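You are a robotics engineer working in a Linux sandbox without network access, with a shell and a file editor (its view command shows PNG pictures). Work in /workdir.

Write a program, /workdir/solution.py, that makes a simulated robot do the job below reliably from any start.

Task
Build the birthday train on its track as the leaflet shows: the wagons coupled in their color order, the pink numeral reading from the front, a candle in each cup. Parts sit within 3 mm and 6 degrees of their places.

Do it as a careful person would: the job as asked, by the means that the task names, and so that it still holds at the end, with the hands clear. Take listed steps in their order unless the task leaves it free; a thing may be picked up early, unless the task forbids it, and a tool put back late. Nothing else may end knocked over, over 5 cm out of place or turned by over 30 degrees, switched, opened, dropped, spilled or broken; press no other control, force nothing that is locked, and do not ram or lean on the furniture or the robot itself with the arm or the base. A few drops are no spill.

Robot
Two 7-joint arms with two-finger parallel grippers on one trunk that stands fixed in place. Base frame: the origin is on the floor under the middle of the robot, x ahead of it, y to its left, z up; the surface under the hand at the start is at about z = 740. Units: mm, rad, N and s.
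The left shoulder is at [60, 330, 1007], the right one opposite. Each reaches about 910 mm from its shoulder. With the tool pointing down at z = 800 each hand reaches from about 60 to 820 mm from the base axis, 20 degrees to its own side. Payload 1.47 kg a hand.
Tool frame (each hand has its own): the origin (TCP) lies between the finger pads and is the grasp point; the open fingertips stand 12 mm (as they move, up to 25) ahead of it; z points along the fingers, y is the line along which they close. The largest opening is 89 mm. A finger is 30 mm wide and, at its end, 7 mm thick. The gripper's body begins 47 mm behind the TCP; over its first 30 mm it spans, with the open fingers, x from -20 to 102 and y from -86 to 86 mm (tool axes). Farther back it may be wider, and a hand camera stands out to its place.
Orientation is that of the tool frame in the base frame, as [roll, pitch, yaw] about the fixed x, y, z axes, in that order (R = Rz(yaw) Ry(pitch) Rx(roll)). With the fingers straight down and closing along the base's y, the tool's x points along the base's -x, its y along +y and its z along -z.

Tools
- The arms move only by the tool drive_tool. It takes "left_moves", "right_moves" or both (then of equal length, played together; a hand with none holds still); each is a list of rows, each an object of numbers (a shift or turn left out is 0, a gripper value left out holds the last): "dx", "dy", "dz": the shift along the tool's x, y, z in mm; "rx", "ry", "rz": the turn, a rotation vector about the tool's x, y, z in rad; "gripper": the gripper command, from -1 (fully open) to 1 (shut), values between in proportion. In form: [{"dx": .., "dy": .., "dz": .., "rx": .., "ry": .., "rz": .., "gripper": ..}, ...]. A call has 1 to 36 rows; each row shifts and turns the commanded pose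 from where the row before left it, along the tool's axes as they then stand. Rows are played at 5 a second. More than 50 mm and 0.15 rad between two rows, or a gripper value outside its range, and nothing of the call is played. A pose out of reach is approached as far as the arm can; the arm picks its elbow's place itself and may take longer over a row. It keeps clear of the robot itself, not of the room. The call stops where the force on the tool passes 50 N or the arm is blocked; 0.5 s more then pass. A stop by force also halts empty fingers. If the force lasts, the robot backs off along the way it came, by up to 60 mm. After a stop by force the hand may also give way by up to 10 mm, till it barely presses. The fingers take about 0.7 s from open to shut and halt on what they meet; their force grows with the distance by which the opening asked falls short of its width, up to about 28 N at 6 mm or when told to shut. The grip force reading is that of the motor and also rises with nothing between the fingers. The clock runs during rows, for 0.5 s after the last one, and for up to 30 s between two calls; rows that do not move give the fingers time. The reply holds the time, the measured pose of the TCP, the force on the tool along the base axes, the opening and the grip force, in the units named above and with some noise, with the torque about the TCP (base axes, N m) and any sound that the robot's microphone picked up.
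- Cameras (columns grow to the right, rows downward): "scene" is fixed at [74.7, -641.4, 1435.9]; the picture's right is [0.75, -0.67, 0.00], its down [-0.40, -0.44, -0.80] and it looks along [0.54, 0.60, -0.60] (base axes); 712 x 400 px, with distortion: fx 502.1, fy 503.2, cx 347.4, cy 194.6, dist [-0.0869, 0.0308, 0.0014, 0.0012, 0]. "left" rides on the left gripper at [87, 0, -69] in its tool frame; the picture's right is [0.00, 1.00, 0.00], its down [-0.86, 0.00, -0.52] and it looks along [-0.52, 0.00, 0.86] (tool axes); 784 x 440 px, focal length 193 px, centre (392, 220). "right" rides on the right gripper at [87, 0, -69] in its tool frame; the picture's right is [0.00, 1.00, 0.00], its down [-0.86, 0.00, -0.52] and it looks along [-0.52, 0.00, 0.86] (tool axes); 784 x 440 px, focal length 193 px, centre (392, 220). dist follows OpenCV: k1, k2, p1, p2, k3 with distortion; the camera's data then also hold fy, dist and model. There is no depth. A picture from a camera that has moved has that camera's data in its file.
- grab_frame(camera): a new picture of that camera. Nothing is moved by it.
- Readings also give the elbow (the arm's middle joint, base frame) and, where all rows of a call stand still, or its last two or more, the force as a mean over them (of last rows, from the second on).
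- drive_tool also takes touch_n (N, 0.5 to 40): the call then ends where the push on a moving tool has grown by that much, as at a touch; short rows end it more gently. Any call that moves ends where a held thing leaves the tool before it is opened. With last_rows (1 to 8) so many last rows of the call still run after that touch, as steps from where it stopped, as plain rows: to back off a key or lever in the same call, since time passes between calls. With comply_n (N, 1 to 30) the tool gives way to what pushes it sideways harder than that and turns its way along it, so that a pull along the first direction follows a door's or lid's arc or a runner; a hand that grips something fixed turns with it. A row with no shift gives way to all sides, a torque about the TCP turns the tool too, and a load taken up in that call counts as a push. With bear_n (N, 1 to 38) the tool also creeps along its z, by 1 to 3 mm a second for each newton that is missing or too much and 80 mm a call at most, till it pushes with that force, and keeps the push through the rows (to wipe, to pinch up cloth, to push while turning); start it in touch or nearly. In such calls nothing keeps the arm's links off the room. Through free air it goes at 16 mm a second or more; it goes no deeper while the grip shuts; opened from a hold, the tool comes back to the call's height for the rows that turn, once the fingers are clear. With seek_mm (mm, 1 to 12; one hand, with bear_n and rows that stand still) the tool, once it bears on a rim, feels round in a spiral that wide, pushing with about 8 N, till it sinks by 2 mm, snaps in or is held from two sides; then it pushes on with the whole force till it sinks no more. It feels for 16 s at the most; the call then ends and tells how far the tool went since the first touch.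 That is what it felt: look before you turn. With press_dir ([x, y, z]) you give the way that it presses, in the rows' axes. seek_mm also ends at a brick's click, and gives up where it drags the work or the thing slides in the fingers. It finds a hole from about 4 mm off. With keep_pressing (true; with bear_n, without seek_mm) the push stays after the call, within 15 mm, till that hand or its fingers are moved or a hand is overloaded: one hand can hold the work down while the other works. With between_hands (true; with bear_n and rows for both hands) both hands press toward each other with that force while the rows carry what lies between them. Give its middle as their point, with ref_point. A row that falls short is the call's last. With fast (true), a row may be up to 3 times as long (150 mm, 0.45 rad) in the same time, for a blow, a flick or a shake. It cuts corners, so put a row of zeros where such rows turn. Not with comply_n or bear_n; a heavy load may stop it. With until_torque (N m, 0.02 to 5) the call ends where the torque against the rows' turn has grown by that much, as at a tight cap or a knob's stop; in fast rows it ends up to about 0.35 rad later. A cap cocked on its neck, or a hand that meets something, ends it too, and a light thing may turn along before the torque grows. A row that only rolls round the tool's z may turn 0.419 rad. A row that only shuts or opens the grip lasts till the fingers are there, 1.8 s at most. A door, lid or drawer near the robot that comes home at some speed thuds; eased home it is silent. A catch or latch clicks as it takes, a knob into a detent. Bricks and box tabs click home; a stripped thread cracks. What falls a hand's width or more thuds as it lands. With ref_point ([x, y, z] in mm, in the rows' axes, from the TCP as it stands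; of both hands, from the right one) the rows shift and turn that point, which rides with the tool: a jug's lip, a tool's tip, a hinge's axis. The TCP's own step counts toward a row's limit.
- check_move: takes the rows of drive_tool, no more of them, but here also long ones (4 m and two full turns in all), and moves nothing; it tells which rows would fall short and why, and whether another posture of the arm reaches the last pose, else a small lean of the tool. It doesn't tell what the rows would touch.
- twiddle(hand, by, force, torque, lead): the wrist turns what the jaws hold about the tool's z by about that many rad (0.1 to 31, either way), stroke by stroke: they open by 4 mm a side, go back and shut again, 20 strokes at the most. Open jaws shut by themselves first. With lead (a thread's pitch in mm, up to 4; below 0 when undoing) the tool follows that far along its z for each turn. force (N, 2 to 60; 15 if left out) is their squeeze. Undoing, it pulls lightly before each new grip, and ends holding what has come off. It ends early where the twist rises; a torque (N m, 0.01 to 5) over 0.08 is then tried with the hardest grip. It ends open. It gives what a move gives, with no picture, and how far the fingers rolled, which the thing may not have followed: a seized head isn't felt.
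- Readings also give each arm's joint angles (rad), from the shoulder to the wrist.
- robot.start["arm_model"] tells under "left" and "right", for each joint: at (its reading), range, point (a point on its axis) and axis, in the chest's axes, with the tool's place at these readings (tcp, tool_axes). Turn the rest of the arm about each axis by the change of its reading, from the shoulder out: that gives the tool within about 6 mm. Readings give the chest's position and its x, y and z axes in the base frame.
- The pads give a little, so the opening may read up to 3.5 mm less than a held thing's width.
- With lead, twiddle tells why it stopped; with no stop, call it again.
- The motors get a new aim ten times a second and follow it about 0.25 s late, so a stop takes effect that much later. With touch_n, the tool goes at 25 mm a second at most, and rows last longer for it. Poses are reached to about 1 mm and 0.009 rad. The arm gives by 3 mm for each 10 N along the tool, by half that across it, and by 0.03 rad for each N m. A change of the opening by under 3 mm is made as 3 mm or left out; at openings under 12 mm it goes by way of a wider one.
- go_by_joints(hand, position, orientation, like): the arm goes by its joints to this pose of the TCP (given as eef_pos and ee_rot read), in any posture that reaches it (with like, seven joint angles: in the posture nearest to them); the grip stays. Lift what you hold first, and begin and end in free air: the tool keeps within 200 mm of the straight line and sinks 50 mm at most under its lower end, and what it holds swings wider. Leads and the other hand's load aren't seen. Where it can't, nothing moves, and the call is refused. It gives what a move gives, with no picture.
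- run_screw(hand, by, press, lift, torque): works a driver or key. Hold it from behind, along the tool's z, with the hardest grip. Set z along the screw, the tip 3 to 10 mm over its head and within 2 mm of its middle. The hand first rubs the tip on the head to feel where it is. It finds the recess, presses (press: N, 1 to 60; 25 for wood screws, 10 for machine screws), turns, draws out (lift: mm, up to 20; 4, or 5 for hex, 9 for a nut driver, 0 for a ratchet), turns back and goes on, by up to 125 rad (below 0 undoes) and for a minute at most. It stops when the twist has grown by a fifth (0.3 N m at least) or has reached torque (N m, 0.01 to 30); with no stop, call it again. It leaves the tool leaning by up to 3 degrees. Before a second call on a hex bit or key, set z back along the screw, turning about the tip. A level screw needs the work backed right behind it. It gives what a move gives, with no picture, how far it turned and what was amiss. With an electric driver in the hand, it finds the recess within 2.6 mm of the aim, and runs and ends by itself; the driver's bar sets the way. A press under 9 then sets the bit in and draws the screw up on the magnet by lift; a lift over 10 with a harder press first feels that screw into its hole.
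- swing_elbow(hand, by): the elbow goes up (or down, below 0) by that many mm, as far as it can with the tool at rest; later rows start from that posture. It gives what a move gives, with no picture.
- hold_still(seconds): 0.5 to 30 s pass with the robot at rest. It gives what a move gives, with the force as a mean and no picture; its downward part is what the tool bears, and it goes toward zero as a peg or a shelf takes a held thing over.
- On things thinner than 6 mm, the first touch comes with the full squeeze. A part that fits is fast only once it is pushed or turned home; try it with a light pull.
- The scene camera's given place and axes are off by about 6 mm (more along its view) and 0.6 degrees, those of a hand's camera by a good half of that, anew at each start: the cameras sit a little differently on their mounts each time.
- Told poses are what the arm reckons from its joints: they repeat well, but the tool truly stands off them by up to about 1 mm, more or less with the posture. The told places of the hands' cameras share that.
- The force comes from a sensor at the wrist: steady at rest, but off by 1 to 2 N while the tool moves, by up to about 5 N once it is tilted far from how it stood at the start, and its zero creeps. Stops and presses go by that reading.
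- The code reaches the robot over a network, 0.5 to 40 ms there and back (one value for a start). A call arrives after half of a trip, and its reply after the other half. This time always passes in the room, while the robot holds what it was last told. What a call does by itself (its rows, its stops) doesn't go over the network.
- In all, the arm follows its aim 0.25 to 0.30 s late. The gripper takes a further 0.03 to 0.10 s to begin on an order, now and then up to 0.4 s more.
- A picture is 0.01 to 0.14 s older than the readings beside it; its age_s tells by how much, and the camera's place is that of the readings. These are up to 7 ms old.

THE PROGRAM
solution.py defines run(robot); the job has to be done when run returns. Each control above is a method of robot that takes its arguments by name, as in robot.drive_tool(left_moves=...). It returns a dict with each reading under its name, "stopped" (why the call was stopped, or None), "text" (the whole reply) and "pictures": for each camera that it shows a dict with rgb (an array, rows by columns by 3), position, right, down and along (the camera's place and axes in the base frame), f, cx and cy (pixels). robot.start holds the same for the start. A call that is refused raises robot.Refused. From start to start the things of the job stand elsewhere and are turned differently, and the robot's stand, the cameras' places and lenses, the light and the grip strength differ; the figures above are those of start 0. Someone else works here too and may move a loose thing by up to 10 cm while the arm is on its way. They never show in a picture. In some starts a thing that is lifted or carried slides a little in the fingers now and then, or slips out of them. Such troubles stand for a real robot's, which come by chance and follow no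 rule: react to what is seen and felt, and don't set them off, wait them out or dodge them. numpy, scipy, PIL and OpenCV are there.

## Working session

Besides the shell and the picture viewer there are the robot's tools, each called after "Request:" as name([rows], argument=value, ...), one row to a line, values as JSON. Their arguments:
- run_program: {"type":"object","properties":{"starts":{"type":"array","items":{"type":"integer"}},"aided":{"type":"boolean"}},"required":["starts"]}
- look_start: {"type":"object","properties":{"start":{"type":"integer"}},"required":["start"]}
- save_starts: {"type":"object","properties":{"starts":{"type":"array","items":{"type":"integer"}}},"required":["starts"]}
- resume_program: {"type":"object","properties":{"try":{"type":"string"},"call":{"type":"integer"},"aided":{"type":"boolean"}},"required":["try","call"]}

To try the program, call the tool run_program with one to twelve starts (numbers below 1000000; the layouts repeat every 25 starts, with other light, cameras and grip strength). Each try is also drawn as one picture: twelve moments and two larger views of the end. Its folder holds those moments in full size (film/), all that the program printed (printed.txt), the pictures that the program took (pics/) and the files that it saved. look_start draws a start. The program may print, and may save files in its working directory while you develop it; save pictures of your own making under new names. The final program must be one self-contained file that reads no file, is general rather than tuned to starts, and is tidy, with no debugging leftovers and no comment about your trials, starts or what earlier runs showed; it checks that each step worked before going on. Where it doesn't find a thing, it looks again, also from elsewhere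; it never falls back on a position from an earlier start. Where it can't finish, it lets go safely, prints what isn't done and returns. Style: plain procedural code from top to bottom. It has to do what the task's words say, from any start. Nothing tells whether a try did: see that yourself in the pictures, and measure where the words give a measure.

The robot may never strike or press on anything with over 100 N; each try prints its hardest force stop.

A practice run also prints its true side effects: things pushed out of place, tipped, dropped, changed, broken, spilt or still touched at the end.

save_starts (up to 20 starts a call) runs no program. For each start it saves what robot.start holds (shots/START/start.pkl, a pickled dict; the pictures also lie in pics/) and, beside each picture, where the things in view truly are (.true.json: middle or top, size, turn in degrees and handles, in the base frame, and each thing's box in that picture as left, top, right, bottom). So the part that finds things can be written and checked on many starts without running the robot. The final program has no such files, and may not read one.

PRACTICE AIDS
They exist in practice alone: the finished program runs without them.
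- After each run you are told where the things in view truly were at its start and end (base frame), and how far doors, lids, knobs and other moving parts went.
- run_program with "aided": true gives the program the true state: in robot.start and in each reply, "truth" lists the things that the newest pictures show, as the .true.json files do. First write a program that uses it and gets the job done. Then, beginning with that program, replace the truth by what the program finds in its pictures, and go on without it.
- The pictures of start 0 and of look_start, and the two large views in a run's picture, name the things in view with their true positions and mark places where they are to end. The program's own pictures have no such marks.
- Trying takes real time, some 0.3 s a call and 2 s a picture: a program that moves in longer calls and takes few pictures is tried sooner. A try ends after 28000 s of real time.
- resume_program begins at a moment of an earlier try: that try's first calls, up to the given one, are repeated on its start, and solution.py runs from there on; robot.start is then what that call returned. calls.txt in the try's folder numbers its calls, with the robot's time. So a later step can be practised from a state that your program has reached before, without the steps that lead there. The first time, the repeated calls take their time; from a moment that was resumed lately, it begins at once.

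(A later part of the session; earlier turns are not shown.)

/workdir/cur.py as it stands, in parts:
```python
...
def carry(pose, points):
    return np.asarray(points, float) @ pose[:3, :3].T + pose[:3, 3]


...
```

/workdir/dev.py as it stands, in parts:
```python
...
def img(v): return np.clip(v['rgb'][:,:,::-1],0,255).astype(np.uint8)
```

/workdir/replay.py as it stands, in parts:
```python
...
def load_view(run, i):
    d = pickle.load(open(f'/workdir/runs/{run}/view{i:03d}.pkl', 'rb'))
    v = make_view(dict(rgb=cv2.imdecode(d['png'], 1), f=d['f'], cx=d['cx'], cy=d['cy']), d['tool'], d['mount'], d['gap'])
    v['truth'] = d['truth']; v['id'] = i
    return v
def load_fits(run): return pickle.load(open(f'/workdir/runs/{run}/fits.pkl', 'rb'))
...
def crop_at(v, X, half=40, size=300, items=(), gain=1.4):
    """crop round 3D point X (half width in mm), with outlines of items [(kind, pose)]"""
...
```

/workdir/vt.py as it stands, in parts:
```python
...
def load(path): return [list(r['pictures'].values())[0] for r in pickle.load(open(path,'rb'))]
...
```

```bash
cd /workdir && f=runs/019_start25/trace.txt; n=$(grep -n "========== numeral" $f | head -1 | cut -d: -f1); m=$(grep -n "========== cup 1" $f | head -1 | cut -d: -f1); sed -n "$((n+75)),${m}p" $f | grep -E "touch_n|fit.*(numeral|purple)|SETBACK|=====|plan_tr" | cut -c1-150; cat runs/019_start25/printed.txt
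```

```text
  260.3     fit117 purple v[42] q0.91 (528.0 152.5 751.4 | y-89.8 p-0.0 r-0.4) moved(-0.1 0.3 0.1) 0.1deg TRUE err(0.1 0.6 -0.7) yaw -90.0
  260.3     fit118 numeral v[42] q0.93 (528.6 152.0 787.3 | y-89.9 p0.1 r0.1) moved(0.0 -0.1 0.1) 0.1deg TRUE err(-0.5 1.0 -0.7) yaw -90.0
  260.3     fit119 numeral v[42] q0.95 (528.7 151.9 787.4 | y-89.8 p0.1 r0.2) moved(0.1 -0.2 4.2) 0.1deg TRUE err(-0.4 0.9 -0.6) yaw -90.0
  260.3     fit120 numeral v[42] q0.95 (528.7 151.8 787.8 | y-89.8 p0.5 r0.3) moved(0.2 -0.3 0.6) 0.4deg TRUE err(-0.4 0.5 -0.2) yaw -90.0
  263.0    #162 right 10 rows {'touch_n': 3} -> [528.2 146.1 836. ] gap 12.1 F [ 0.  -0.3  0.7] stopped in row 5 (right hand): the force on the tool c
  266.4    #165 right 10 rows {'touch_n': 3} -> [527.9 145.3 836. ] gap 12.1 F [ 0.3 -0.1  0.6] stopped in row 5 (right hand): the force on the tool c
  269.7    #168 right 10 rows {'touch_n': 3} -> [528.5 147.1 836. ] gap 12.1 F [ 0.  -0.4  0.6] stopped in row 5 (right hand): the force on the tool c
  273.2    #171 right 10 rows {'touch_n': 3} -> [527.6 145.5 836. ] gap 12.1 F [ 0.1 -0.4  0.7] stopped in row 5 (right hand): the force on the tool c
  276.7    #174 right 10 rows {'touch_n': 3} -> [529.1 147.  836.2] gap 12.1 F [-0.3 -0.1  0.9] stopped in row 6 (right hand): the force on the tool c
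  280.2    #177 right 10 rows {'touch_n': 3} -> [528.7 146.1 836.1] gap 12.1 F [-0.1 -0.2  0.8] stopped in row 5 (right hand): the force on the tool c
  282.1     fit122 purple v[43] q0.91 (527.9 152.6 751.3 | y-89.7 p-0.0 r-0.4) moved(-0.1 0.1 -0.1) 0.1deg TRUE err(0.1 0.8 -0.8) yaw -90.0
  282.1     fit123 numeral v[43] q0.93 (528.5 151.8 787.2 | y-89.8 p-0.4 r-0.1) moved(0.0 -0.0 0.0) 0.1deg TRUE err(-0.4 1.0 -0.8) yaw -90.0
  282.1     fit124 numeral v[43] q0.95 (528.7 151.7 787.3 | y-89.8 p-0.4 r0.1) moved(0.2 -0.1 4.1) 0.2deg TRUE err(-0.4 0.9 -0.7) yaw -90.0
  282.1     fit125 numeral v[43] q0.95 (528.6 151.6 787.6 | y-89.8 p-0.1 r0.0) moved(0.1 -0.2 0.4) 0.4deg TRUE err(-0.4 0.7 -0.4) yaw -90.0
  284.9    #182 right 10 rows {'touch_n': 3} -> [527.9 146.9 835.8] gap 12.1 F [ 0.1 -0.2  0.8] stopped in row 6 (right hand): the force on the tool c
  288.4    #185 right 10 rows {'touch_n': 3} -> [527.5 146.8 836.2] gap 12.1 F [ 0.1 -0.1  0.5] stopped in row 5 (right hand): the force on the tool c
  291.9    #188 right 10 rows {'touch_n': 3} -> [529.6 146.4 836.2] gap 12.1 F [ 0.  -0.1  0.5] stopped in row 6 (right hand): the force on the tool c
  295.3    #191 right 10 rows {'touch_n': 3} -> [529.  144.7 836. ] gap 12.1 F [ 0.  -0.1  0.7] stopped in row 5 (right hand): the force on the tool c
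  298.8    #194 right 10 rows {'touch_n': 3} -> [528.2 148.4 836.4] gap 12.1 F [ 0.3  0.1 -0.1] stopped in row 6 (right hand): the force on the tool c
  302.2    #197 right 10 rows {'touch_n': 3} -> [527.6 146.4 835.9] gap 12.1 F [-0.2 -0.2  0.1] stopped in row 5 (right hand): the force on the tool c
  304.1     fit127 purple v[44] q0.90 (528.0 152.8 751.2 | y-89.7 p-0.0 r-0.4) moved(0.0 0.2 -0.0) 0.0deg TRUE err(0.1 1.0 -0.9) yaw -90.0
  304.1     fit128 numeral v[44] q0.92 (528.6 151.9 787.3 | y-89.9 p-0.1 r0.2) moved(0.0 -0.1 0.1) 0.1deg TRUE err(-0.5 0.9 -0.7) yaw -90.0
  304.1     fit129 numeral v[44] q0.92 (528.7 151.8 787.4 | y-89.9 p-0.1 r0.3) moved(0.0 -0.2 4.2) 0.1deg TRUE err(-0.5 0.8 -0.6) yaw -90.0
  304.1     fit130 numeral v[44] q0.95 (528.7 151.6 787.8 | y-89.9 p0.4 r0.3) moved(0.1 -0.4 0.6) 0.4deg TRUE err(-0.5 0.4 -0.2) yaw -90.0
  306.7    #202 right 10 rows {'touch_n': 3} -> [527.1 145.8 836.3] gap 12.1 F [ 0.1 -0.1  0.8] stopped in row 5 (right hand): the force on the tool c
  310.0    #205 right 10 rows {'touch_n': 3} -> [529.5 147.9 836.2] gap 12.1 F [-0.2 -0.5  0.6] stopped in row 5 (right hand): the force on the tool c
  313.3    #208 right 10 rows {'touch_n': 3} -> [529.4 145.2 835.9] gap 12.1 F [ 0.1 -0.3  0.9] stopped in row 4 (right hand): the force on the tool c
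  316.7    #211 right 10 rows {'touch_n': 3} -> [527.1 148.  836. ] gap 12.1 F [0.3 0.  0.4] stopped in row 5 (right hand): the force on the tool chan
  320.1    #214 right 10 rows {'touch_n': 3} -> [528.1 143.9 836. ] gap 12.1 F [ 0.2 -0.3  0.6] stopped in row 5 (right hand): the force on the tool c
  323.7    #217 right 10 rows {'touch_n': 3} -> [528.6 149.  836. ] gap 12.1 F [ 0.3 -0.4  0.7] stopped in row 6 (right hand): the force on the tool c
  324.6 !!!!! SETBACK it does not go in
  328.8     fit131 numeral v[45] q0.96 (339.9 159.7 781.5 | y-59.8 p0.3 r0.1) moved(0.1 0.1 0.1) 0.3deg TRUE err(-1.1 0.6 -0.5) yaw -60.0
  328.8     fit132 numeral v[45] q0.96 (339.9 159.7 781.6 | y-59.8 p0.4 r0.2) moved(0.2 0.1 4.2) 0.3deg TRUE err(-1.1 0.5 -0.4) yaw -60.0
  328.8     fit133 numeral v[45] q0.97 (340.1 159.5 782.2 | y-59.7 p1.0 r0.2) moved(0.4 -0.2 0.8) 0.8deg TRUE err(-0.7 -0.1 0.2) yaw -60.0
  336.0    #223 right 32 rows {'touch_n': 3} -> [343.5 153.8 793.9] gap 12.1 F [ 0.2 -0.4  0.5] stopped in row 28 (right hand): the force on the tool 
  340.0 work_on ========== numeral
  362.6     fit135 purple v[46, 47, 48] q0.82 (527.6 151.9 751.6 | y-89.8 p-0.0 r-0.4) moved(-1.3 -0.9 0.2) 0.4deg TRUE err(-0.3 0.0 -0.5) yaw -90.0
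  362.6 work_on ========== numeral
  362.6   plan_transfer numeral left final=True w12 take(342.7 155.3 795.1 | y-59.9 p0.0 r-180.0) give(527.7 148.9 828.3 | y-89.8 p0.0 r180.0) [0.0s]
  369.0     fit143 numeral v[49] q0.90 (341.5 158.2 740.4 | y-60.6 p0.0 r0.0) moved(0.3 0.2 0.0) 0.7deg TRUE err(0.5 0.1 0.4) yaw -60.0
  372.4    #241 left 9 rows {'touch_n': 5} -> [343.  155.3 794.9] gap 37.6 F [ 0.3  0.1 -0.3] 
  372.4     fit144 numeral v[50] q0.94 (341.0 158.6 740.3 | y-60.4 p0.0 r0.0) moved(-0.5 0.4 -0.1) 0.2deg TRUE err(0.0 0.6 0.3) yaw -60.0
  372.4     fit145 numeral v[49, 50] q0.93 (341.1 158.6 740.1 | y-60.6 p0.0 r0.0) moved(0.1 0.1 -0.2) 0.1deg TRUE err(0.1 0.6 0.1) yaw -60.0
  377.7     fit147 purple v[51] q0.88 (528.1 152.4 751.6 | y-89.8 p-0.1 r-0.4) moved(1.3 0.5 0.0) 0.3deg TRUE err(0.2 0.6 -0.5) yaw -90.0
  377.7     fit148 numeral v[51] q0.96 (528.1 151.4 797.8 | y-89.9 p0.5 r0.5) moved(0.1 0.2 -0.1) 0.4deg TRUE err(-0.2 0.1 -0.2) yaw -90.0
  377.7     fit149 numeral v[51] q0.95 (528.2 151.6 797.7 | y-89.9 p0.5 r0.6) moved(0.2 0.4 3.8) 0.5deg TRUE err(-0.2 0.3 -0.3) yaw -90.0
  377.7     fit150 numeral v[51] q0.96 (528.1 151.3 798.3 | y-89.8 p1.0 r0.3) moved(0.1 0.2 0.5) 0.8deg TRUE err(-0.1 -0.2 0.3) yaw -90.0
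  378.8     fit152 purple v[52] q0.90 (528.2 152.7 751.4 | y-89.8 p-0.1 r-0.4) moved(-0.0 0.3 -0.1) 0.0deg TRUE err(0.3 0.9 -0.6) yaw -90.0
  378.8     fit153 numeral v[52] q0.93 (528.2 153.0 787.5 | y-89.9 p-0.0 r-0.1) moved(0.1 -0.0 -0.0) 0.1deg TRUE err(0.2 -0.0 -0.5) yaw -90.0
  378.8     fit154 numeral v[52] q0.92 (528.2 153.0 787.3 | y-89.9 p-0.1 r-0.1) moved(0.1 0.1 3.8) 0.1deg TRUE err(0.3 0.1 -0.7) yaw -90.0
  378.8     fit155 numeral v[52] q0.94 (528.2 152.9 787.6 | y-89.9 p0.1 r-0.0) moved(0.1 -0.1 0.1) 0.2deg TRUE err(0.3 -0.2 -0.4) yaw -90.0
  382.4    #249 left 10 rows {'touch_n': 3} -> [528.6 148.9 829.2] gap 12.1 F [0.  0.2 0. ] stopped in row 9 (left hand): the force on the tool change
  384.8     fit157 purple v[53] q0.88 (528.1 152.6 751.7 | y-89.8 p-0.1 r-0.4) moved(-0.1 -0.1 0.1) 0.1deg TRUE err(0.2 0.7 -0.4) yaw -90.0
  384.8     fit158 numeral v[53] q0.85 (528.0 152.6 773.8 | y-89.0 p0.2 r0.2) moved(-0.3 -0.0 0.1) 0.8deg TRUE err(-0.1 0.5 -0.2) yaw -90.0
  384.8 work_on ========== cup 1
numeral: it does not go in
The train is built.
clock 639 real 867
```

```bash
cd /workdir && cat replay.py; cat tapstat.py; sed -n 1,60p dev.py
```

```text
"""Offline access to a traced run."""
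import pickle, glob
from dev import *
def load_view(run, i):
    d = pickle.load(open(f'/workdir/runs/{run}/view{i:03d}.pkl', 'rb'))
    v = make_view(dict(rgb=cv2.imdecode(d['png'], 1), f=d['f'], cx=d['cx'], cy=d['cy']), d['tool'], d['mount'], d['gap'])
    v['truth'] = d['truth']; v['id'] = i
    return v
def load_fits(run): return pickle.load(open(f'/workdir/runs/{run}/fits.pkl', 'rb'))
def others_of(rec): return [(SHAPES[k], p) for k, p in rec['others']]
def P(p):
    e = Rotation.from_matrix(p[:3, :3]).as_euler('xyz', degrees=True)
    return '(%.1f %.1f %.1f | y%.1f p%.1f r%.1f)' % (*p[:3, 3], e[2], e[1], e[0])
def crop_at(v, X, half=40, size=300, items=(), gain=1.4):
    """crop round 3D point X (half width in mm), with outlines of items [(kind, pose)]"""
    c = project(v, np.array(X, float)); depth = (np.array(X) - v['pose'][:3, 3]) @ v['pose'][:3, 2]
    s = size / (2 * half * v['f'] / depth)
    M = np.array([[s, 0, size / 2 - s * c[0]], [0, s, size / 2 - s * c[1]]])
    im = cv2.warpAffine(np.clip(v['rgb'][:, :, ::-1] * gain, 0, 255).astype(np.uint8), M, (size, size), flags=cv2.INTER_CUBIC)
    for (k, p), col in zip(items, [(0, 255, 0), (0, 0, 255), (255, 255, 0)] * 9):
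        pts = seen_edges(v, SHAPES[k], p, [])[0]
        for q in project(v, pts) @ M[:, :2].T + M[:, 2]: cv2.circle(im, tuple(np.rint(q).astype(int)), 0, col, 2)
    return im
import sys, glob, re, numpy as np
from dev import *
from replay import load_fits
want = sys.argv[2]
for r in sorted(sum((glob.glob(f'/workdir/runs/{n}_start*') for n in sys.argv[1].split(',')), [])):
    txt = open(r + '/trace.txt').read(); F = load_fits(r.split('/')[-1])
    for blk in txt.split('work_on ========== ')[1:]:
        if not blk.startswith(want) or ' seat' not in blk or 'let_go' not in blk: continue
        s = blk.split(' seat')[1].split('let_go')[0]; out = []
        for l in s.split('\n'):
            m = re.search(r'make_view v\d+ \((\S+) (\S+) (\S+) \| y(\S+) ', l)
            if m: tool = np.array([float(x) for x in m.groups()[:3]]); heading = float(m[4]); fits = []
            m = re.search(r'fit(\d+) ', l)
            if m: fits.append(F[int(m[1])])
            m = re.search(r"\{'touch_n': 3\} -> \[(.*?)\]", l)
            if m:
                p = np.array([float(x) for x in m[1].split()]); kind = fits[-1]['kind']
                sup = [f for f in fits if f['kind'] != kind][-1]['result'][0]
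                held = [f for f in fits if f['kind'] == kind]
                h = held[-1]['result'][0] if len(held) < 2 or held[-1]['result'][1] > held[0]['result'][1] + 0.08 else held[0]['result'][0]
                q = carry(inverse(sup), h[:3, 3] + p - tool)
                out.append('(%.1f %.1f %.0f)' % tuple(q))
        rel = (heading - np.degrees(np.arctan2(sup[1, 0], sup[0, 0])) + 180) % 360 - 180
        print(r.split('/')[-1][4:], 'cam%4.0f' % rel, ' '.join(out[:9]), '...', out[-1] if len(out) > 9 else '')
import sys, pickle, glob, time, importlib.util, os
def build(out='/workdir/cur.py'):
    open(out,'w').write(''.join(open(f).read() for f in sorted(glob.glob('/workdir/src/*.py'))))
build()
from cur import *
import cur
from vt import tile
def tool_of(p):
    st=p['state']; h=p['hand']; r,pi,y=np.degrees(st[h+'_ee_rot']); return frame(*st[h+'_eef_pos'],y,pi,r)
NAME={'train track':'track','engine boiler':'boiler','smoke stack':'stack','engine cab':'cab','purple wagon':'purple','blue wagon':'blue','orange wagon':'orange','number four':'numeral','candle cup':'cup','birthday candle':'candle'}
def truth_poses(T):
    out=[]
    for t in T:
        k=NAME.get(t['name'])
        if k is None: continue
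        dx={'track':-165,'purple':1.2,'blue':1.2,'orange':1.2,'boiler':2.5}.get(k,0)
        out.append((k,frame(*t['centre'][:2],746 if k=='candle' else 740,t['yaw'])@frame(dx)))
    c=np.array([P[:3,3] for k,P in out if k=='candle']); d=c[-1]-c[0]
    if len(c)==4: out.append(('rack',frame(*c.mean(0)[:2],740,np.degrees(np.arctan2(d[1],d[0])))))
    return out
STARTS=(0,2,5,8,9,11,13,15,16,19,22,23)
XS=pickle.load(open('/workdir/grip_cam.pkl','rb'))[1]
def mount_of(s,h):
    x=XS[s,h]; M=CAMERA_MOUNT.copy(); M[:3,3]+=x[:3]; M[:3,:3]=M[:3,:3]@Rotation.from_rotvec(x[3:]/100).as_matrix(); return M
def survey_of(s):
    D=pickle.load(open(f'/workdir/runs/012_start{s}/log.pkl','rb'))
    return [make_view(p,tool_of(p),mount_of(s,p['hand']),88.8) for p in D['survey']],truth_poses(D['truth']),D
def img(v): return np.clip(v['rgb'][:,:,::-1],0,255).astype(np.uint8)
```

```bash
cd /workdir && cat > t_v.py <<'E'
from replay import *
run='019_start25'; F=load_fits(run); ims=[]
for vi,fw,fn in ((41,112,113),(44,127,128),(52,152,153)):
    v=load_view(run,vi); w=F[fw]['result'][0]; n=F[fn]['result'][0]
    X=carry(w,(0,0,33))
    ims+= [crop_at(v,X,36,500),crop_at(v,X,36,500,[('purple',w),('numeral',n)])]
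cv2.imwrite('view/a.png',np.vstack([np.hstack(ims[0::2]),np.hstack(ims[1::2])]))
E
OMP_NUM_THREADS=1 python3 t_v.py; python3 tapstat.py 017,018,019 numeral
```

```text
start1 cam   0 (-1.7 0.2 25) (-1.8 0.2 25) (-1.3 0.5 25) ... 
start10 cam  -0 (-0.5 1.0 24) ... 
start12 cam 180 (-0.3 0.4 30) (-0.6 0.4 30) (-0.4 0.5 30) (0.5 0.1 30) (-0.3 0.7 30) (-0.3 -0.1 30) (-0.0 -0.4 30) (-1.3 0.4 30) (1.2 0.3 30) ... (0.9 0.6 22)
start13 cam 180 (0.2 0.4 23) ... 
start14 cam   0 (-0.2 0.5 30) (0.1 -0.3 30) (0.9 -0.2 30) (-0.6 0.4 22) ... 
start17 cam   0 (-0.4 1.1 30) (0.1 0.5 22) ... 
start19 cam   0 (-0.3 0.6 31) (-0.5 0.4 31) (0.2 -0.4 31) (-0.6 -0.0 23) ... 
start23 cam-180 (0.2 0.2 30) (0.0 0.8 30) (0.0 1.0 30) (0.4 0.5 30) (0.7 1.5 23) ... 
start24 cam  90 (-0.4 -0.1 22) ... 
start3 cam  -0 (0.9 0.1 30) (0.0 0.3 22) ... 
start11 cam-180 (-0.4 0.4 30) (-0.9 0.2 30) (-1.0 0.5 30) (0.7 0.1 22) ... 
start15 cam 180 (-0.1 0.3 30) (-0.0 0.8 22) ... 
start16 cam 180 (-0.4 0.1 30) (-0.1 -0.0 30) (-0.6 -0.1 30) (0.9 0.5 30) (0.1 0.4 22) ... 
start18 cam-180 (-0.5 0.6 30) (-0.3 0.5 22) ... 
start20 cam  -0 (0.0 -0.3 22) ... 
start21 cam  -0 (0.2 0.2 23) ... 
start22 cam   0 (-0.3 0.7 31) (-0.3 0.6 31) (0.2 0.0 31) (-1.4 0.2 30) (-0.5 -0.6 31) (-0.9 0.8 30) (-0.1 0.1 22) ... 
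start3 cam   0 (-0.4 -0.2 23) ... 
start4 cam 180 (-0.6 0.1 30) (-0.6 0.5 30) (-1.6 -0.1 30) (-0.1 0.1 22) ... 
start6 cam-180 (-0.5 0.4 31) (0.1 -0.4 23) ... 
start7 cam 180 (-0.5 0.4 29) (-0.4 0.4 29) (-0.7 0.5 30) (0.7 0.1 21) ... 
start9 cam  90 (-0.6 0.8 21) ... 
start10 cam   0 (0.1 0.0 22) ... 
start11 cam 180 (-0.5 -0.9 30) (-0.4 -0.1 30) (-0.9 0.2 30) (0.4 -0.1 22) ... 
start19 cam  -0 (-0.2 -0.3 22) ... 
start22 cam   0 (0.5 -0.0 24) ... 
start24 cam  90 (0.1 0.2 29) (-0.2 -0.3 29) (-0.4 1.1 30) (-0.3 -0.2 22) ... Traceback (most recent call last):
  File "/workdir/tapstat.py", line 18, in <module>
    sup = [f for f in fits if f['kind'] != kind][-1]['result'][0]
          ~~~~~~~~~~~~~~~~~~~~~~~~~~~~~~~~~~~~~~^^^^
IndexError: list index out of range
```

View /workdir/view/a.png

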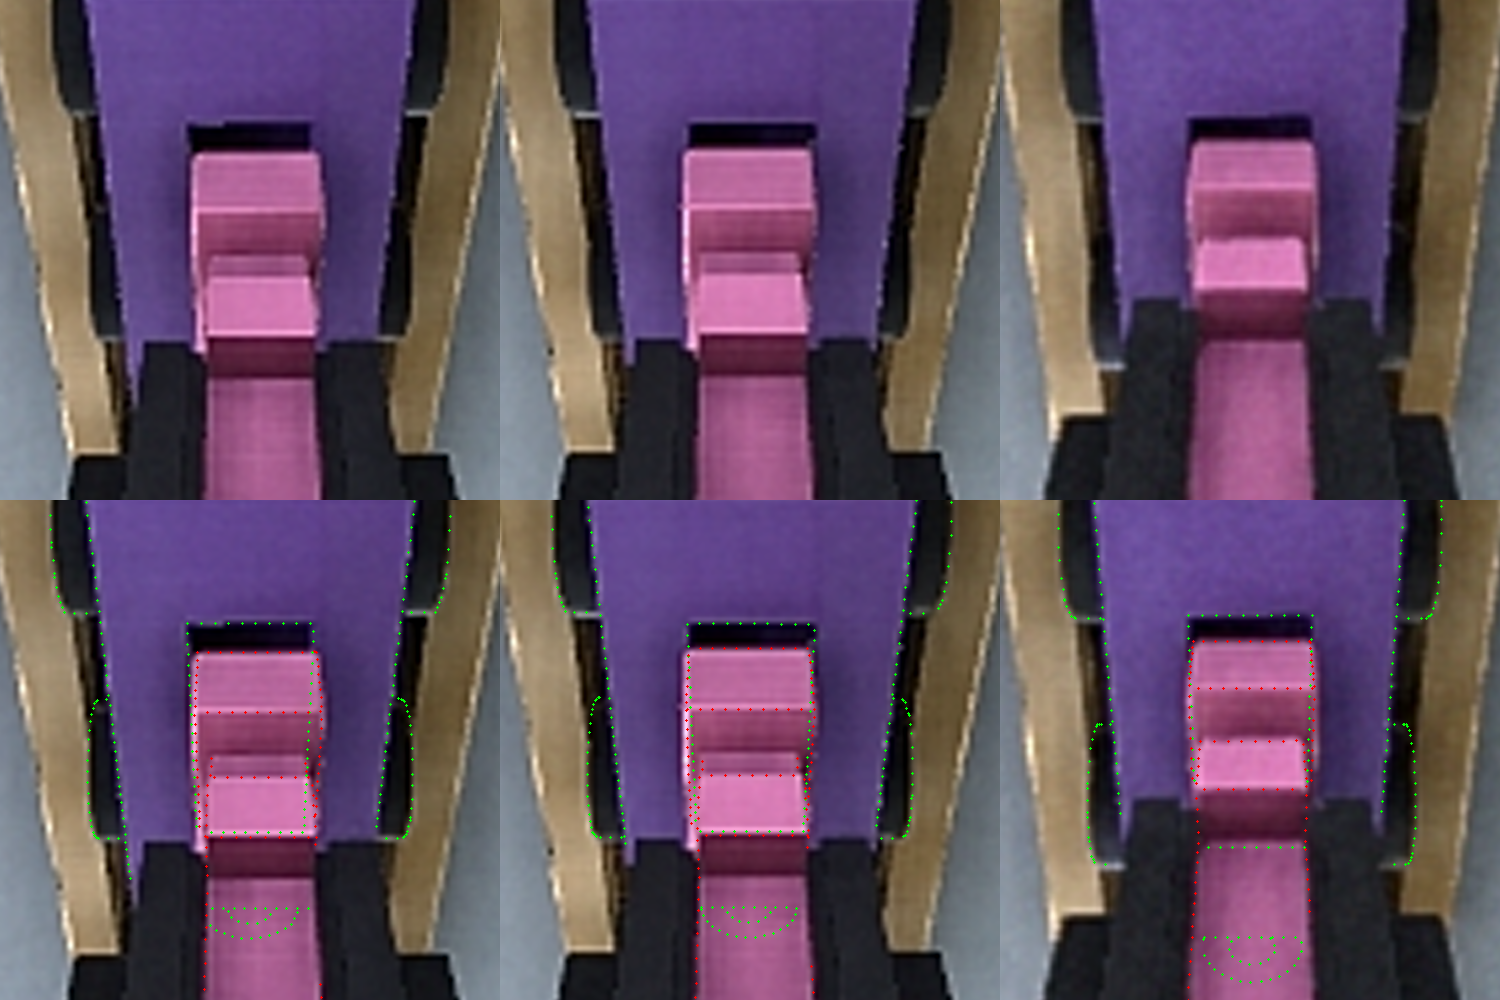

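```bash
cd /workdir && python3 - <<'E'
import json,glob
for s in range(25):
    fs=glob.glob(f'shots/{s}/pics/*scene*.true.json')
    if not fs: print(s,'none'); continue
    T=json.load(open(fs[0]))
    T=T if isinstance(T,list) else T.get('things',T)
    print(s,[(t['name'],t.get('centre'),t.get('yaw')) for t in T if t['name'] in('train track',) or 'leaf' in t['name']])
E
f=runs/019_start22/trace.txt; n=$(grep -n "========== boiler" $f | head -1 | cut -d: -f1); sed -n "$n,+50p" $f | cut -c1-170
```

```text
0 [('train track', [528.0, 102.0, 768.0], -90.0)]
1 [('train track', [504.0, -24.0, 768.0], -95.0)]
2 [('train track', [485.0, 108.0, 768.0], -92.0)]
3 [('train track', [535.0, 0.0, 768.0], -90.0)]
4 [('train track', [524.0, 103.0, 768.0], -99.0)]
5 [('train track', [460.0, -76.0, 768.0], -178.0)]
6 [('train track', [540.0, 2.0, 768.0], -91.0)]
7 [('train track', [488.0, -34.0, 768.0], -97.0)]
8 [('train track', [462.0, 115.0, 768.0], -89.0)]
9 [('train track', [539.0, -4.0, 768.0], -94.0)]
10 [('train track', [507.0, 33.0, 768.0], -89.0)]
11 [('train track', [525.0, 69.0, 768.0], -90.0)]
12 [('train track', [585.0, 50.0, 768.0], -90.0)]
13 [('train track', [535.0, 0.0, 768.0], -90.0)]
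14 [('train track', [516.0, 77.0, 768.0], -90.0)]
15 [('train track', [502.0, -91.0, 768.0], -103.0)]
16 [('train track', [551.0, -82.0, 768.0], -92.0)]
17 [('train track', [492.0, -13.0, 768.0], -81.0)]
18 [('train track', [496.0, 66.0, 768.0], -86.0)]
19 [('train track', [501.0, -45.0, 768.0], -90.0)]
20 [('train track', [535.0, 100.0, 768.0], -90.0)]
21 [('train track', [541.0, 41.0, 768.0], -92.0)]
22 [('train track', [529.0, -28.0, 768.0], -84.0)]
23 [('train track', [531.0, -16.0, 768.0], -93.0)]
24 [('train track', [586.0, 40.0, 768.0], -92.0)]
   40.1 work_on ========== boiler
   40.1   plan_transfer boiler left final=True w32 take(708.5 42.1 781.8 | y-106.6 p0.0 r-173.0) give(510.4 154.7 814.9 | y96.0 p0.0 r180.0) [0.2s]
   40.1    #23 check: every row is in reach
   40.1 pick_up 
   64.8    #24 left 22 rows  -> [708.   41.1 826.4] gap 88.9 F [ 0.1  0.4 -0.1] 
   66.0    #25 left 1 rows -0.3063063063063063 -> [708.   41.1 826.4] gap 58.1 F [ 0.1  0.5 -0.2] 
   66.0    #26 grab_frame {'camera': 'left'}
   66.0   make_view v8 (708.0 41.1 826.4 | y-106.6 p0.0 r-173.1) [0.1s]
   66.0     fit10 boiler v[8] q0.69 (709.5 40.4 740.1 | y73.7 p-0.0 r0.0) moved(-0.9 -1.1 -0.5) 0.3deg TRUE err(-0.2 0.0 -0.4) yaw 73.0
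   66.0     fit11 boiler v[8] q0.72 (709.5 40.5 739.9 | y73.7 p-0.0 r0.0) moved(0.0 0.1 -0.2) 0.0deg TRUE err(-0.2 0.1 -0.6) yaw 73.0
   66.0     fit12 boiler v[8] q0.54 (707.9 35.8 740.3 | y-105.2 p0.0 r-0.0) moved(-1.6 -4.6 0.2) 1.1deg TRUE err(-0.5 0.2 -0.2) yaw 73.0
   67.1    #27 left 2 rows  -> [707.   40.7 813.9] gap 58.1 F [ 0.1  0.3 -0.6] 
   69.5    #28 left 9 rows {'touch_n': 5} -> [707.2  40.4 780.9] gap 58.1 F [ 0.4  0.1 -0.1] 
   69.5   lower False (33.0, 4, 5) [0.0s]
   69.5    #29 grab_frame {'camera': 'left'}
   69.5   make_view v9 (707.2 40.4 780.9 | y-106.6 p0.0 r-173.1) [0.1s]
   69.5     fit13 boiler v[9] q0.70 (709.3 40.3 740.0 | y73.4 p0.0 r0.0) moved(-0.1 -0.1 -0.1) 0.3deg TRUE err(-0.4 -0.1 -0.5) yaw 73.0
   69.5     fit14 boiler v[8, 9] q0.69 (709.4 40.5 739.8 | y73.5 p0.0 r0.0) moved(0.1 0.2 -0.2) 0.1deg TRUE err(-0.3 0.1 -0.7) yaw 73.0
   70.8    #30 left 1 rows 1.0 -> [707.3  40.3 781.2] gap 31.5 F [ 0.3  0.3 -0.2] 
   70.8 seat 
   78.6    #31 left 36 rows  -> [516.6 153.9 846. ] gap 12.2 F [ 1.7 -1.   9.8] 
   80.1    #32 hold_still {'seconds': 1}
   80.1 !!!!! SETBACK it has turned in the fingers
   80.1 recover 
   80.1 put_away 
   80.1    #33 check: every row is in reach
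   80.1 set_down 
   84.9    #34 left 21 rows  -> [358.  323.2 818.2] gap 12.2 F [ 0.  -0.1 -0.7] 
   85.9    #35 left 2 rows  -> [358.2 323.2 818.3] gap 12.2 F [-0.1 -0.1 -0.5] 
   85.9    #36 grab_frame {'camera': 'left'}
   85.9   make_view v10 (358.2 323.2 818.3 | y89.8 p-0.6 r-172.3) [0.1s]
   85.9     fit15 boiler v[10] q0.31 (355.1 322.8 776.8 | y-90.0 p0.5 r-2.0) moved(-0.5 0.0 -0.1) 1.2deg TRUE err(3.0 -6.9 22.3) yaw -90.0
   85.9     fit16 boiler v[10] q0.32 (357.9 325.1 766.6 | y-90.1 p5.4 r3.7) moved(2.3 2.2 -6.3) 6.6deg TRUE err(3.2 -6.9 12.2) yaw -90.0
   85.9     fit17 boiler v[10] q0.24 (357.1 321.5 776.0 | y-89.9 p-4.3 r3.7) moved(1.5 -1.3 -0.9) 6.6deg TRUE err(2.4 -6.0 21.2) yaw -90.0
   87.0    #37 left 2 rows  -> [361.2 320.4 816.7] gap 12.2 F [-0.2 -0.2 -0.8] 
   89.4    #38 left 32 rows {'touch_n': 3} -> [360.7 320.5 805.2] gap 12.2 F [ 0.   0.2 -0.8] stopped in row 10 (left hand): the force on the tool changed by as much as w
   89.4   lower True (47, 1.5, 3) [0.0s]
   89.4 let_go 
   90.4    #39 left 1 rows 0.5 -> [360.7 320.5 805.3] gap 22.4 F [-0.1  0.1 -0.2] 
   92.0    #40 left 5 rows  -> [360.8 321.  851.2] gap 22.8 F [ 0.1  0.1 -0.5] 
   93.5    #41 left 5 rows  -> [360.7 320.9 895.6] gap 22.8 F [ 0.2  0.  -0.2] 
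   93.5 work_on ========== boiler
   93.5 find_again 
   93.5 look_around 
   94.9    #42 left 1 rows -1.0 -> [360.7 320.9 895.5] gap 88.9 F [0. 0. 0.] 
   97.4    #43 left 10 rows  -> [359.5 322.7 900. ] gap 88.9 F [ 0.  -0.1 -0.3] 
   97.4    #44 grab_frame {'camera': 'left'}
   97.4   make_view v11 (359.5 322.7 900.0 | y108.5 p-12.1 r179.9) [0.1s]
  102.7    #45 left 23 rows  -> [360.  323.  899.9] gap 88.9 F [ 0.2  0.3 -0.7] 
  102.7    #46 grab_frame {'camera': 'left'}
  102.7   make_view v12 (360.0 323.0 899.9 | y-1.3 p-11.9 r180.0) [0.1s]
```

```bash
cd /workdir && f=runs/019_start37/trace.txt; n=$(grep -n "========== boiler" $f | head -1 | cut -d: -f1); m=$(grep -n "========== cab" $f | head -1 | cut -d: -f1); sed -n "$n,${m}p" $f | grep -E "touch_n|fit.*boiler|SETBACK|=====|plan_tr|sits|height" | cut -c1-170
```

```text
   39.8 work_on ========== boiler
   39.8   plan_transfer boiler left final=True w32 take(392.1 302.9 780.9 | y43.0 p-0.0 r-180.0) give(585.6 234.0 814.7 | y90.0 p0.0 r180.0) [0.2s]
   65.2     fit10 boiler v[8] q0.76 (391.3 303.4 739.4 | y-136.2 p0.0 r-0.0) moved(-0.8 0.5 -0.3) 0.8deg TRUE err(0.1 0.1 -1.1) yaw -137.0
   65.2     fit11 boiler v[8] q0.76 (391.2 303.3 739.2 | y-136.1 p0.0 r-0.0) moved(-0.1 -0.1 -0.1) 0.1deg TRUE err(-0.0 0.0 -1.3) yaw -137.0
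   65.2     fit12 boiler v[8] q0.71 (391.2 303.3 739.7 | y43.8 p-0.0 r0.0) moved(-0.1 -0.1 0.3) 0.0deg TRUE err(-3.6 -3.4 -0.8) yaw -137.0
   68.7    #28 left 9 rows {'touch_n': 5} -> [391.7 303.9 780.2] gap 58.0 F [0.2 0.  0. ] 
   68.7     fit13 boiler v[9] q0.71 (390.6 302.7 739.5 | y-136.7 p0.0 r-0.0) moved(-0.7 -0.7 0.1) 0.5deg TRUE err(-0.6 -0.6 -1.0) yaw -137.0
   68.7     fit14 boiler v[8, 9] q0.73 (391.1 303.3 739.7 | y-136.8 p0.0 r-0.0) moved(0.5 0.5 0.3) 0.1deg TRUE err(-0.1 -0.0 -0.8) yaw -137.0
   74.5     fit16 boiler v[10] q0.75 (585.7 233.6 797.6 | y-89.6 p0.3 r0.6) moved(0.0 0.1 0.2) 0.8deg TRUE err(-0.6 -0.0 -0.9) yaw -89.0
   74.5     fit17 boiler v[10] q0.72 (585.7 233.8 797.6 | y-89.7 p0.4 r0.6) moved(0.0 0.2 4.2) 0.8deg TRUE err(-0.6 0.1 -0.8) yaw -89.0
   74.5     fit18 boiler v[10] q0.75 (585.7 233.8 797.7 | y-89.5 p0.4 r0.6) moved(0.0 0.3 0.3) 0.9deg TRUE err(-0.5 0.1 -0.8) yaw -89.0
   75.7     fit20 boiler v[11] q0.74 (584.9 233.9 787.1 | y-90.1 p0.2 r-0.1) moved(0.1 0.2 0.0) 0.2deg TRUE err(-0.0 0.3 -0.4) yaw -90.0
   75.7     fit21 boiler v[11] q0.77 (585.0 234.2 787.3 | y-90.0 p0.4 r-0.1) moved(0.1 0.5 4.2) 0.3deg TRUE err(-0.0 0.5 -0.2) yaw -90.0
   75.7     fit22 boiler v[11] q0.80 (584.9 234.4 787.4 | y-90.0 p0.5 r-0.2) moved(0.1 0.7 0.3) 0.4deg TRUE err(0.0 0.7 -0.1) yaw -90.0
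   79.3    #36 left 10 rows {'touch_n': 3} -> [584.9 234.1 814.3] gap 31.6 F [ 0.  -0.1  0.3] stopped in row 10 (left hand): the force on the tool changed by as much as w
   79.3   height_left 0.9 [0.0s]
   79.3   height_left 0.9 [0.0s]
   81.8     fit24 boiler v[12] q0.48 (584.8 233.7 773.5 | y-90.9 p0.4 r0.4) moved(-0.1 0.4 1.5) 1.1deg TRUE err(-0.4 -0.0 -1.0) yaw -90.0
   81.8   sits_right False [1.6 1.1] [0.1s]
   81.8 !!!!! SETBACK it may not sit right
   83.5 work_on ========== boiler
   97.5     fit29 boiler v[13, 14, 15] q0.60 (585.4 232.6 772.3 | y-89.8 p-1.1 r-0.0) moved(0.4 -0.7 0.6) 1.1deg TRUE err(0.4 -0.4 -2.2) yaw -90.0
   97.5 work_on ========== cab
```

Request:
look_start(start=5)

```text
clock: 0.0
left_eef_pos: [443.9, 130.7, 1030.6]
left_ee_rot: [3.141, 0.0, -3.14]
left_force: [0.0, 0.0, 0.0]
left_torque: [0.0, 0.0, 0.0]
left_finger_gap: 88.8
left_grasp_force: 0.2
left_joint angles: [0.873, -0.166, -0.365, 2.025, -0.061, 1.274, -2.609]
left_elbow: [74.1, 341.8, 1304.0]
right_eef_pos: [416.2, -203.4, 1021.3]
right_ee_rot: [-3.141, 0.002, -3.14]
right_force: [0.0, 0.0, 0.0]
right_torque: [0.0, 0.0, 0.0]
right_finger_gap: 88.8
right_grasp_force: 0.1
right_joint angles: [1.389, -0.564, -0.846, 2.206, -0.424, 1.351, -2.419]
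right_elbow: [76.1, -462.0, 1273.0]
chest position: [0.0, 0.0, 1007.0]
chest axes: [[1.0, 0.0004, 0.0], [-0.0004, 1.0, 0.0], [0.0, 0.0, 1.0]]
pictures: runs/020_start5/pics/000_scene.png, runs/020_start5/pics/000_right.png, runs/020_start5/pics/000_left.png
```

View /workdir/runs/020_start5/pics/000_scene.png

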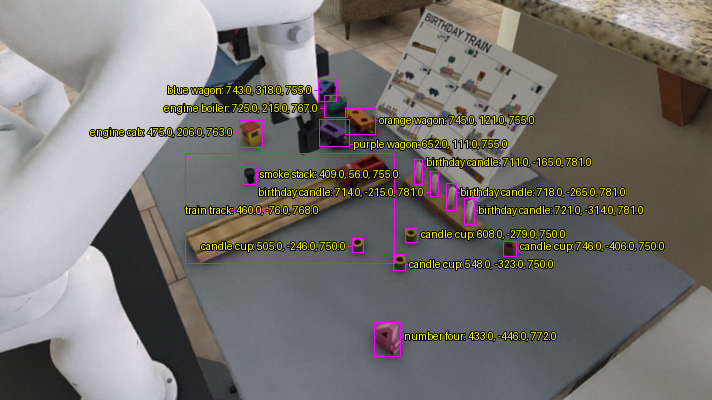

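```bash
cd /workdir && ls -lt view | head -70; ls pics | head; ls runs | head -40
```

```text
total 24244
-rw-r--r-- 1 agent agent 1770418 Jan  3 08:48 a.png
-rw-r--r-- 1 agent agent   11391 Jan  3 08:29 x1.png
-rw-r--r-- 1 agent agent  604585 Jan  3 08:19 c2.png
-rw-r--r-- 1 agent agent 1783956 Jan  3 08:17 t1.png
-rw-r--r-- 1 agent agent 1147337 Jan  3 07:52 c1.png
-rw-r--r-- 1 agent agent 1131647 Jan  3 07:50 b1.png
-rw-r--r-- 1 agent agent 1887528 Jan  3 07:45 m.png
-rw-r--r-- 1 agent agent    1355 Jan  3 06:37 s2.txt
-rw-r--r-- 1 agent agent    2158 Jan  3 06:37 s1.txt
-rw-r--r-- 1 agent agent    1371 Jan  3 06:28 tune_track.txt
-rw-r--r-- 1 agent agent  116967 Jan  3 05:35 f.png
-rw-r--r-- 1 agent agent   82303 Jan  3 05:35 g.png
-rw-r--r-- 1 agent agent 3111094 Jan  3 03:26 b.png
-rw-r--r-- 1 agent agent 2304765 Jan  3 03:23 a009.png
-rw-r--r-- 1 agent agent 2195043 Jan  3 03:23 a006.png
-rw-r--r-- 1 agent agent 2486983 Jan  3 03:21 sc2.png
-rw-r--r-- 1 agent agent 2975896 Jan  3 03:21 sc1.png
-rw-r--r-- 1 agent agent 3171761 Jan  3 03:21 sc0.png
002_start1
004_start0
005_start0
006_start0
007_start0
008_start0
009_start0
010_start1
010_start2
010_start3
010_start4
010_start6
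010_start7
011_start15
011_start16
011_start19
012_start0
012_start11
012_start13
012_start15
012_start16
012_start19
012_start2
012_start22
012_start23
012_start5
012_start8
012_start9
013_start0
014_start0
015_start0
015_start1
015_start2
015_start3
015_start5
015_start6
015_start8
015_start9
016_start0
017_start1
```

```bash
cd /workdir && cat > t_leaf.py <<'E'
import glob,cv2,numpy as np,json
ims=[]
for s in range(25):
    im=cv2.imread(glob.glob(f'shots/{s}/pics/*scene.png')[0])
    hsv=cv2.cvtColor(im,cv2.COLOR_BGR2HSV)
    g=cv2.cvtColor(im,cv2.COLOR_BGR2GRAY).astype(np.float32)
    tex=cv2.blur(np.abs(cv2.Laplacian(cv2.GaussianBlur(g,(0,0),0.7),cv2.CV_32F))*(cv2.blur(g,(9,9))>95)*(cv2.blur(hsv[...,1],(15,15))<70),(91,91))
    tex[:, :280]=0; tex[230:]=0; tex[:,600:]=0
    y,x=np.unravel_index(tex.argmax(),tex.shape)
    c=cv2.getRectSubPix(im,(200,180),(float(x),float(max(y,90))))
    c=cv2.resize(c,(400,360),interpolation=cv2.INTER_CUBIC); cv2.putText(c,str(s),(4,24),0,0.8,(0,255,255),2); ims.append(c)
cv2.imwrite('view/a.png',np.vstack([np.hstack(ims[i:i+5]) for i in range(0,25,5)]))
E
python3 t_leaf.py
```

```text
(no output)
```

View /workdir/view/a.png

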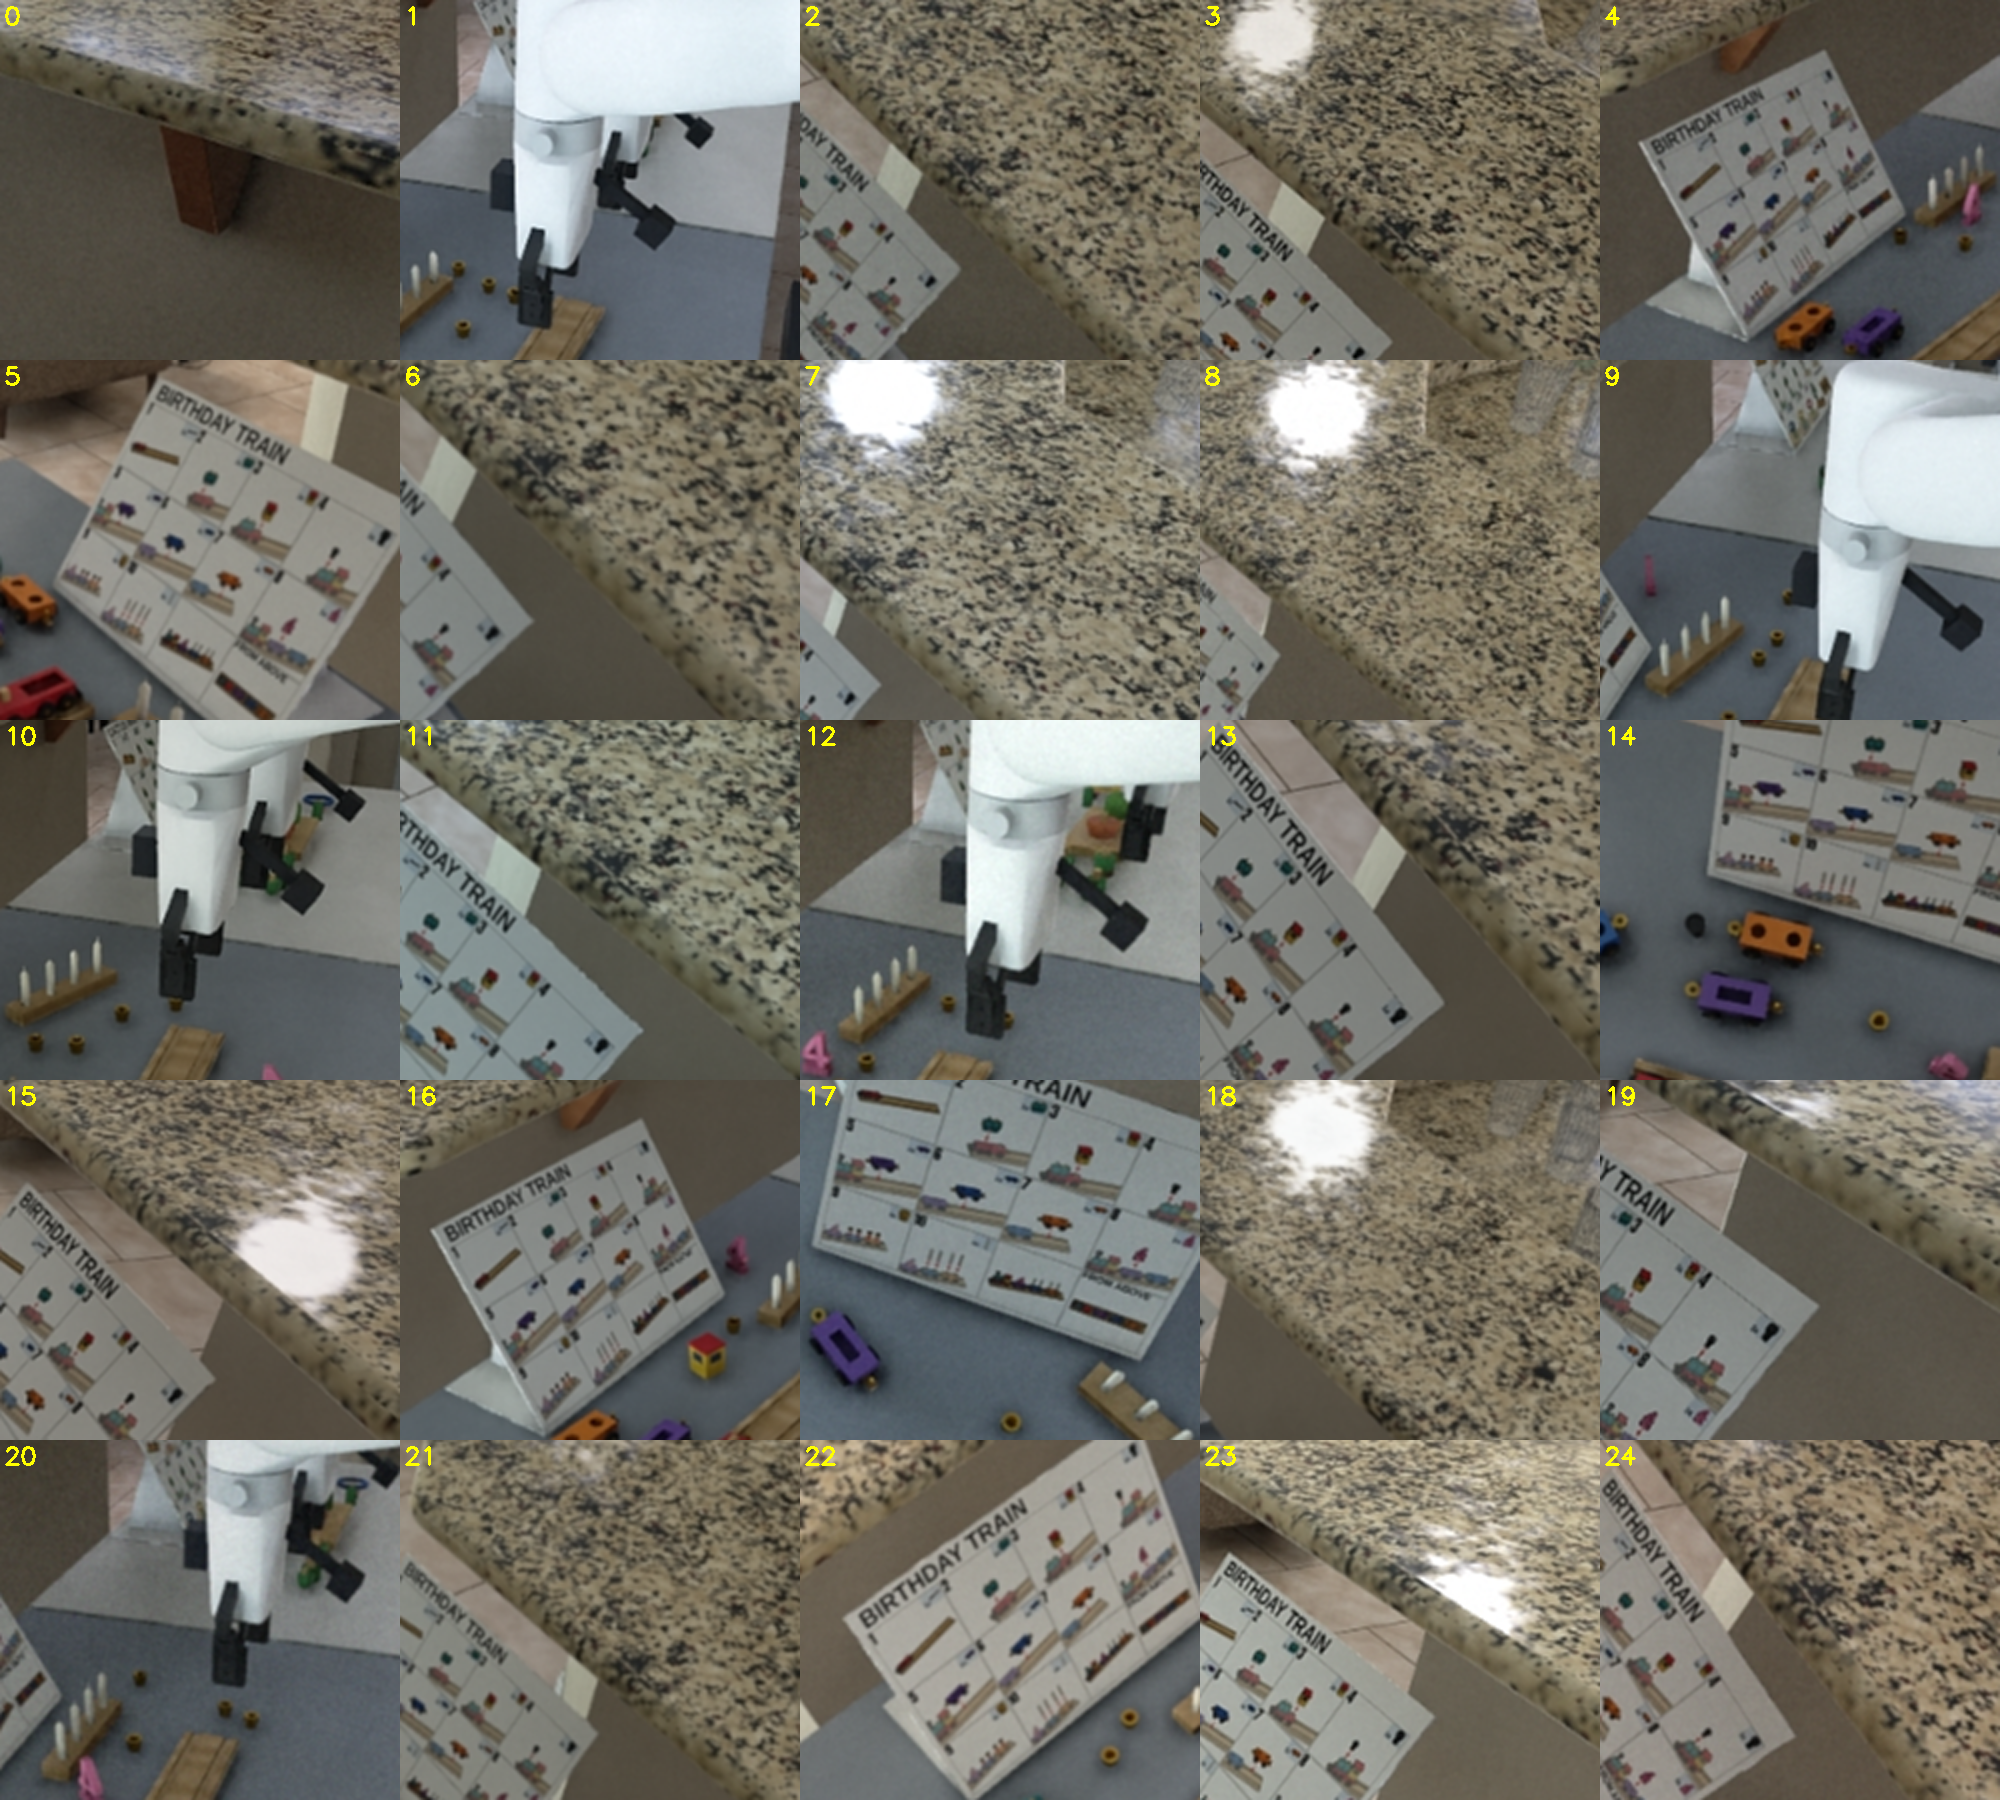

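```bash
cd /workdir && cat > t_leaf.py <<'E'
from replay import *
ims=[]
for s in (0,1,2,3,6,7,8,9,10,11,12,13,15,18,19,20,21,23,24):
    rs=[r for r in sorted(glob.glob('runs/01[5-9]_start*')) if int(r.split('start')[1])%25==s]
    run=rs[-1].split('/')[1]; best=None
    for i in range(8):
        v=load_view(run,i); g=v['rgb'].mean(2)
        m=((g>120)&(np.ptp(v['rgb'],axis=2)<16)&(v['open']>0)).astype(np.uint8); m[300:]=0
        dark=cv2.blur(((cv2.blur(g,(9,9))-g)>14).astype(np.float32)*(cv2.blur(m*np.float32(1),(11,11))>0.55),(101,81))
        y,x=np.unravel_index(dark.argmax(),dark.shape)
        if best is None or dark.max()>best[0]: best=(dark.max(),v,x,y)
    _,v,x,y=best
    c=cv2.getRectSubPix(img(v),(250,170),(float(x),float(max(y,85))))
    c=cv2.resize(c,(500,340),interpolation=cv2.INTER_CUBIC); cv2.putText(c,str(s),(4,24),0,0.8,(0,255,255),2); ims.append(c)
ims.append(ims[0]*0)
cv2.imwrite('view/a.png',np.vstack([np.hstack(ims[i:i+4]) for i in range(0,20,4)]))
E
OMP_NUM_THREADS=1 python3 t_leaf.py
```

```text
(no output)
```

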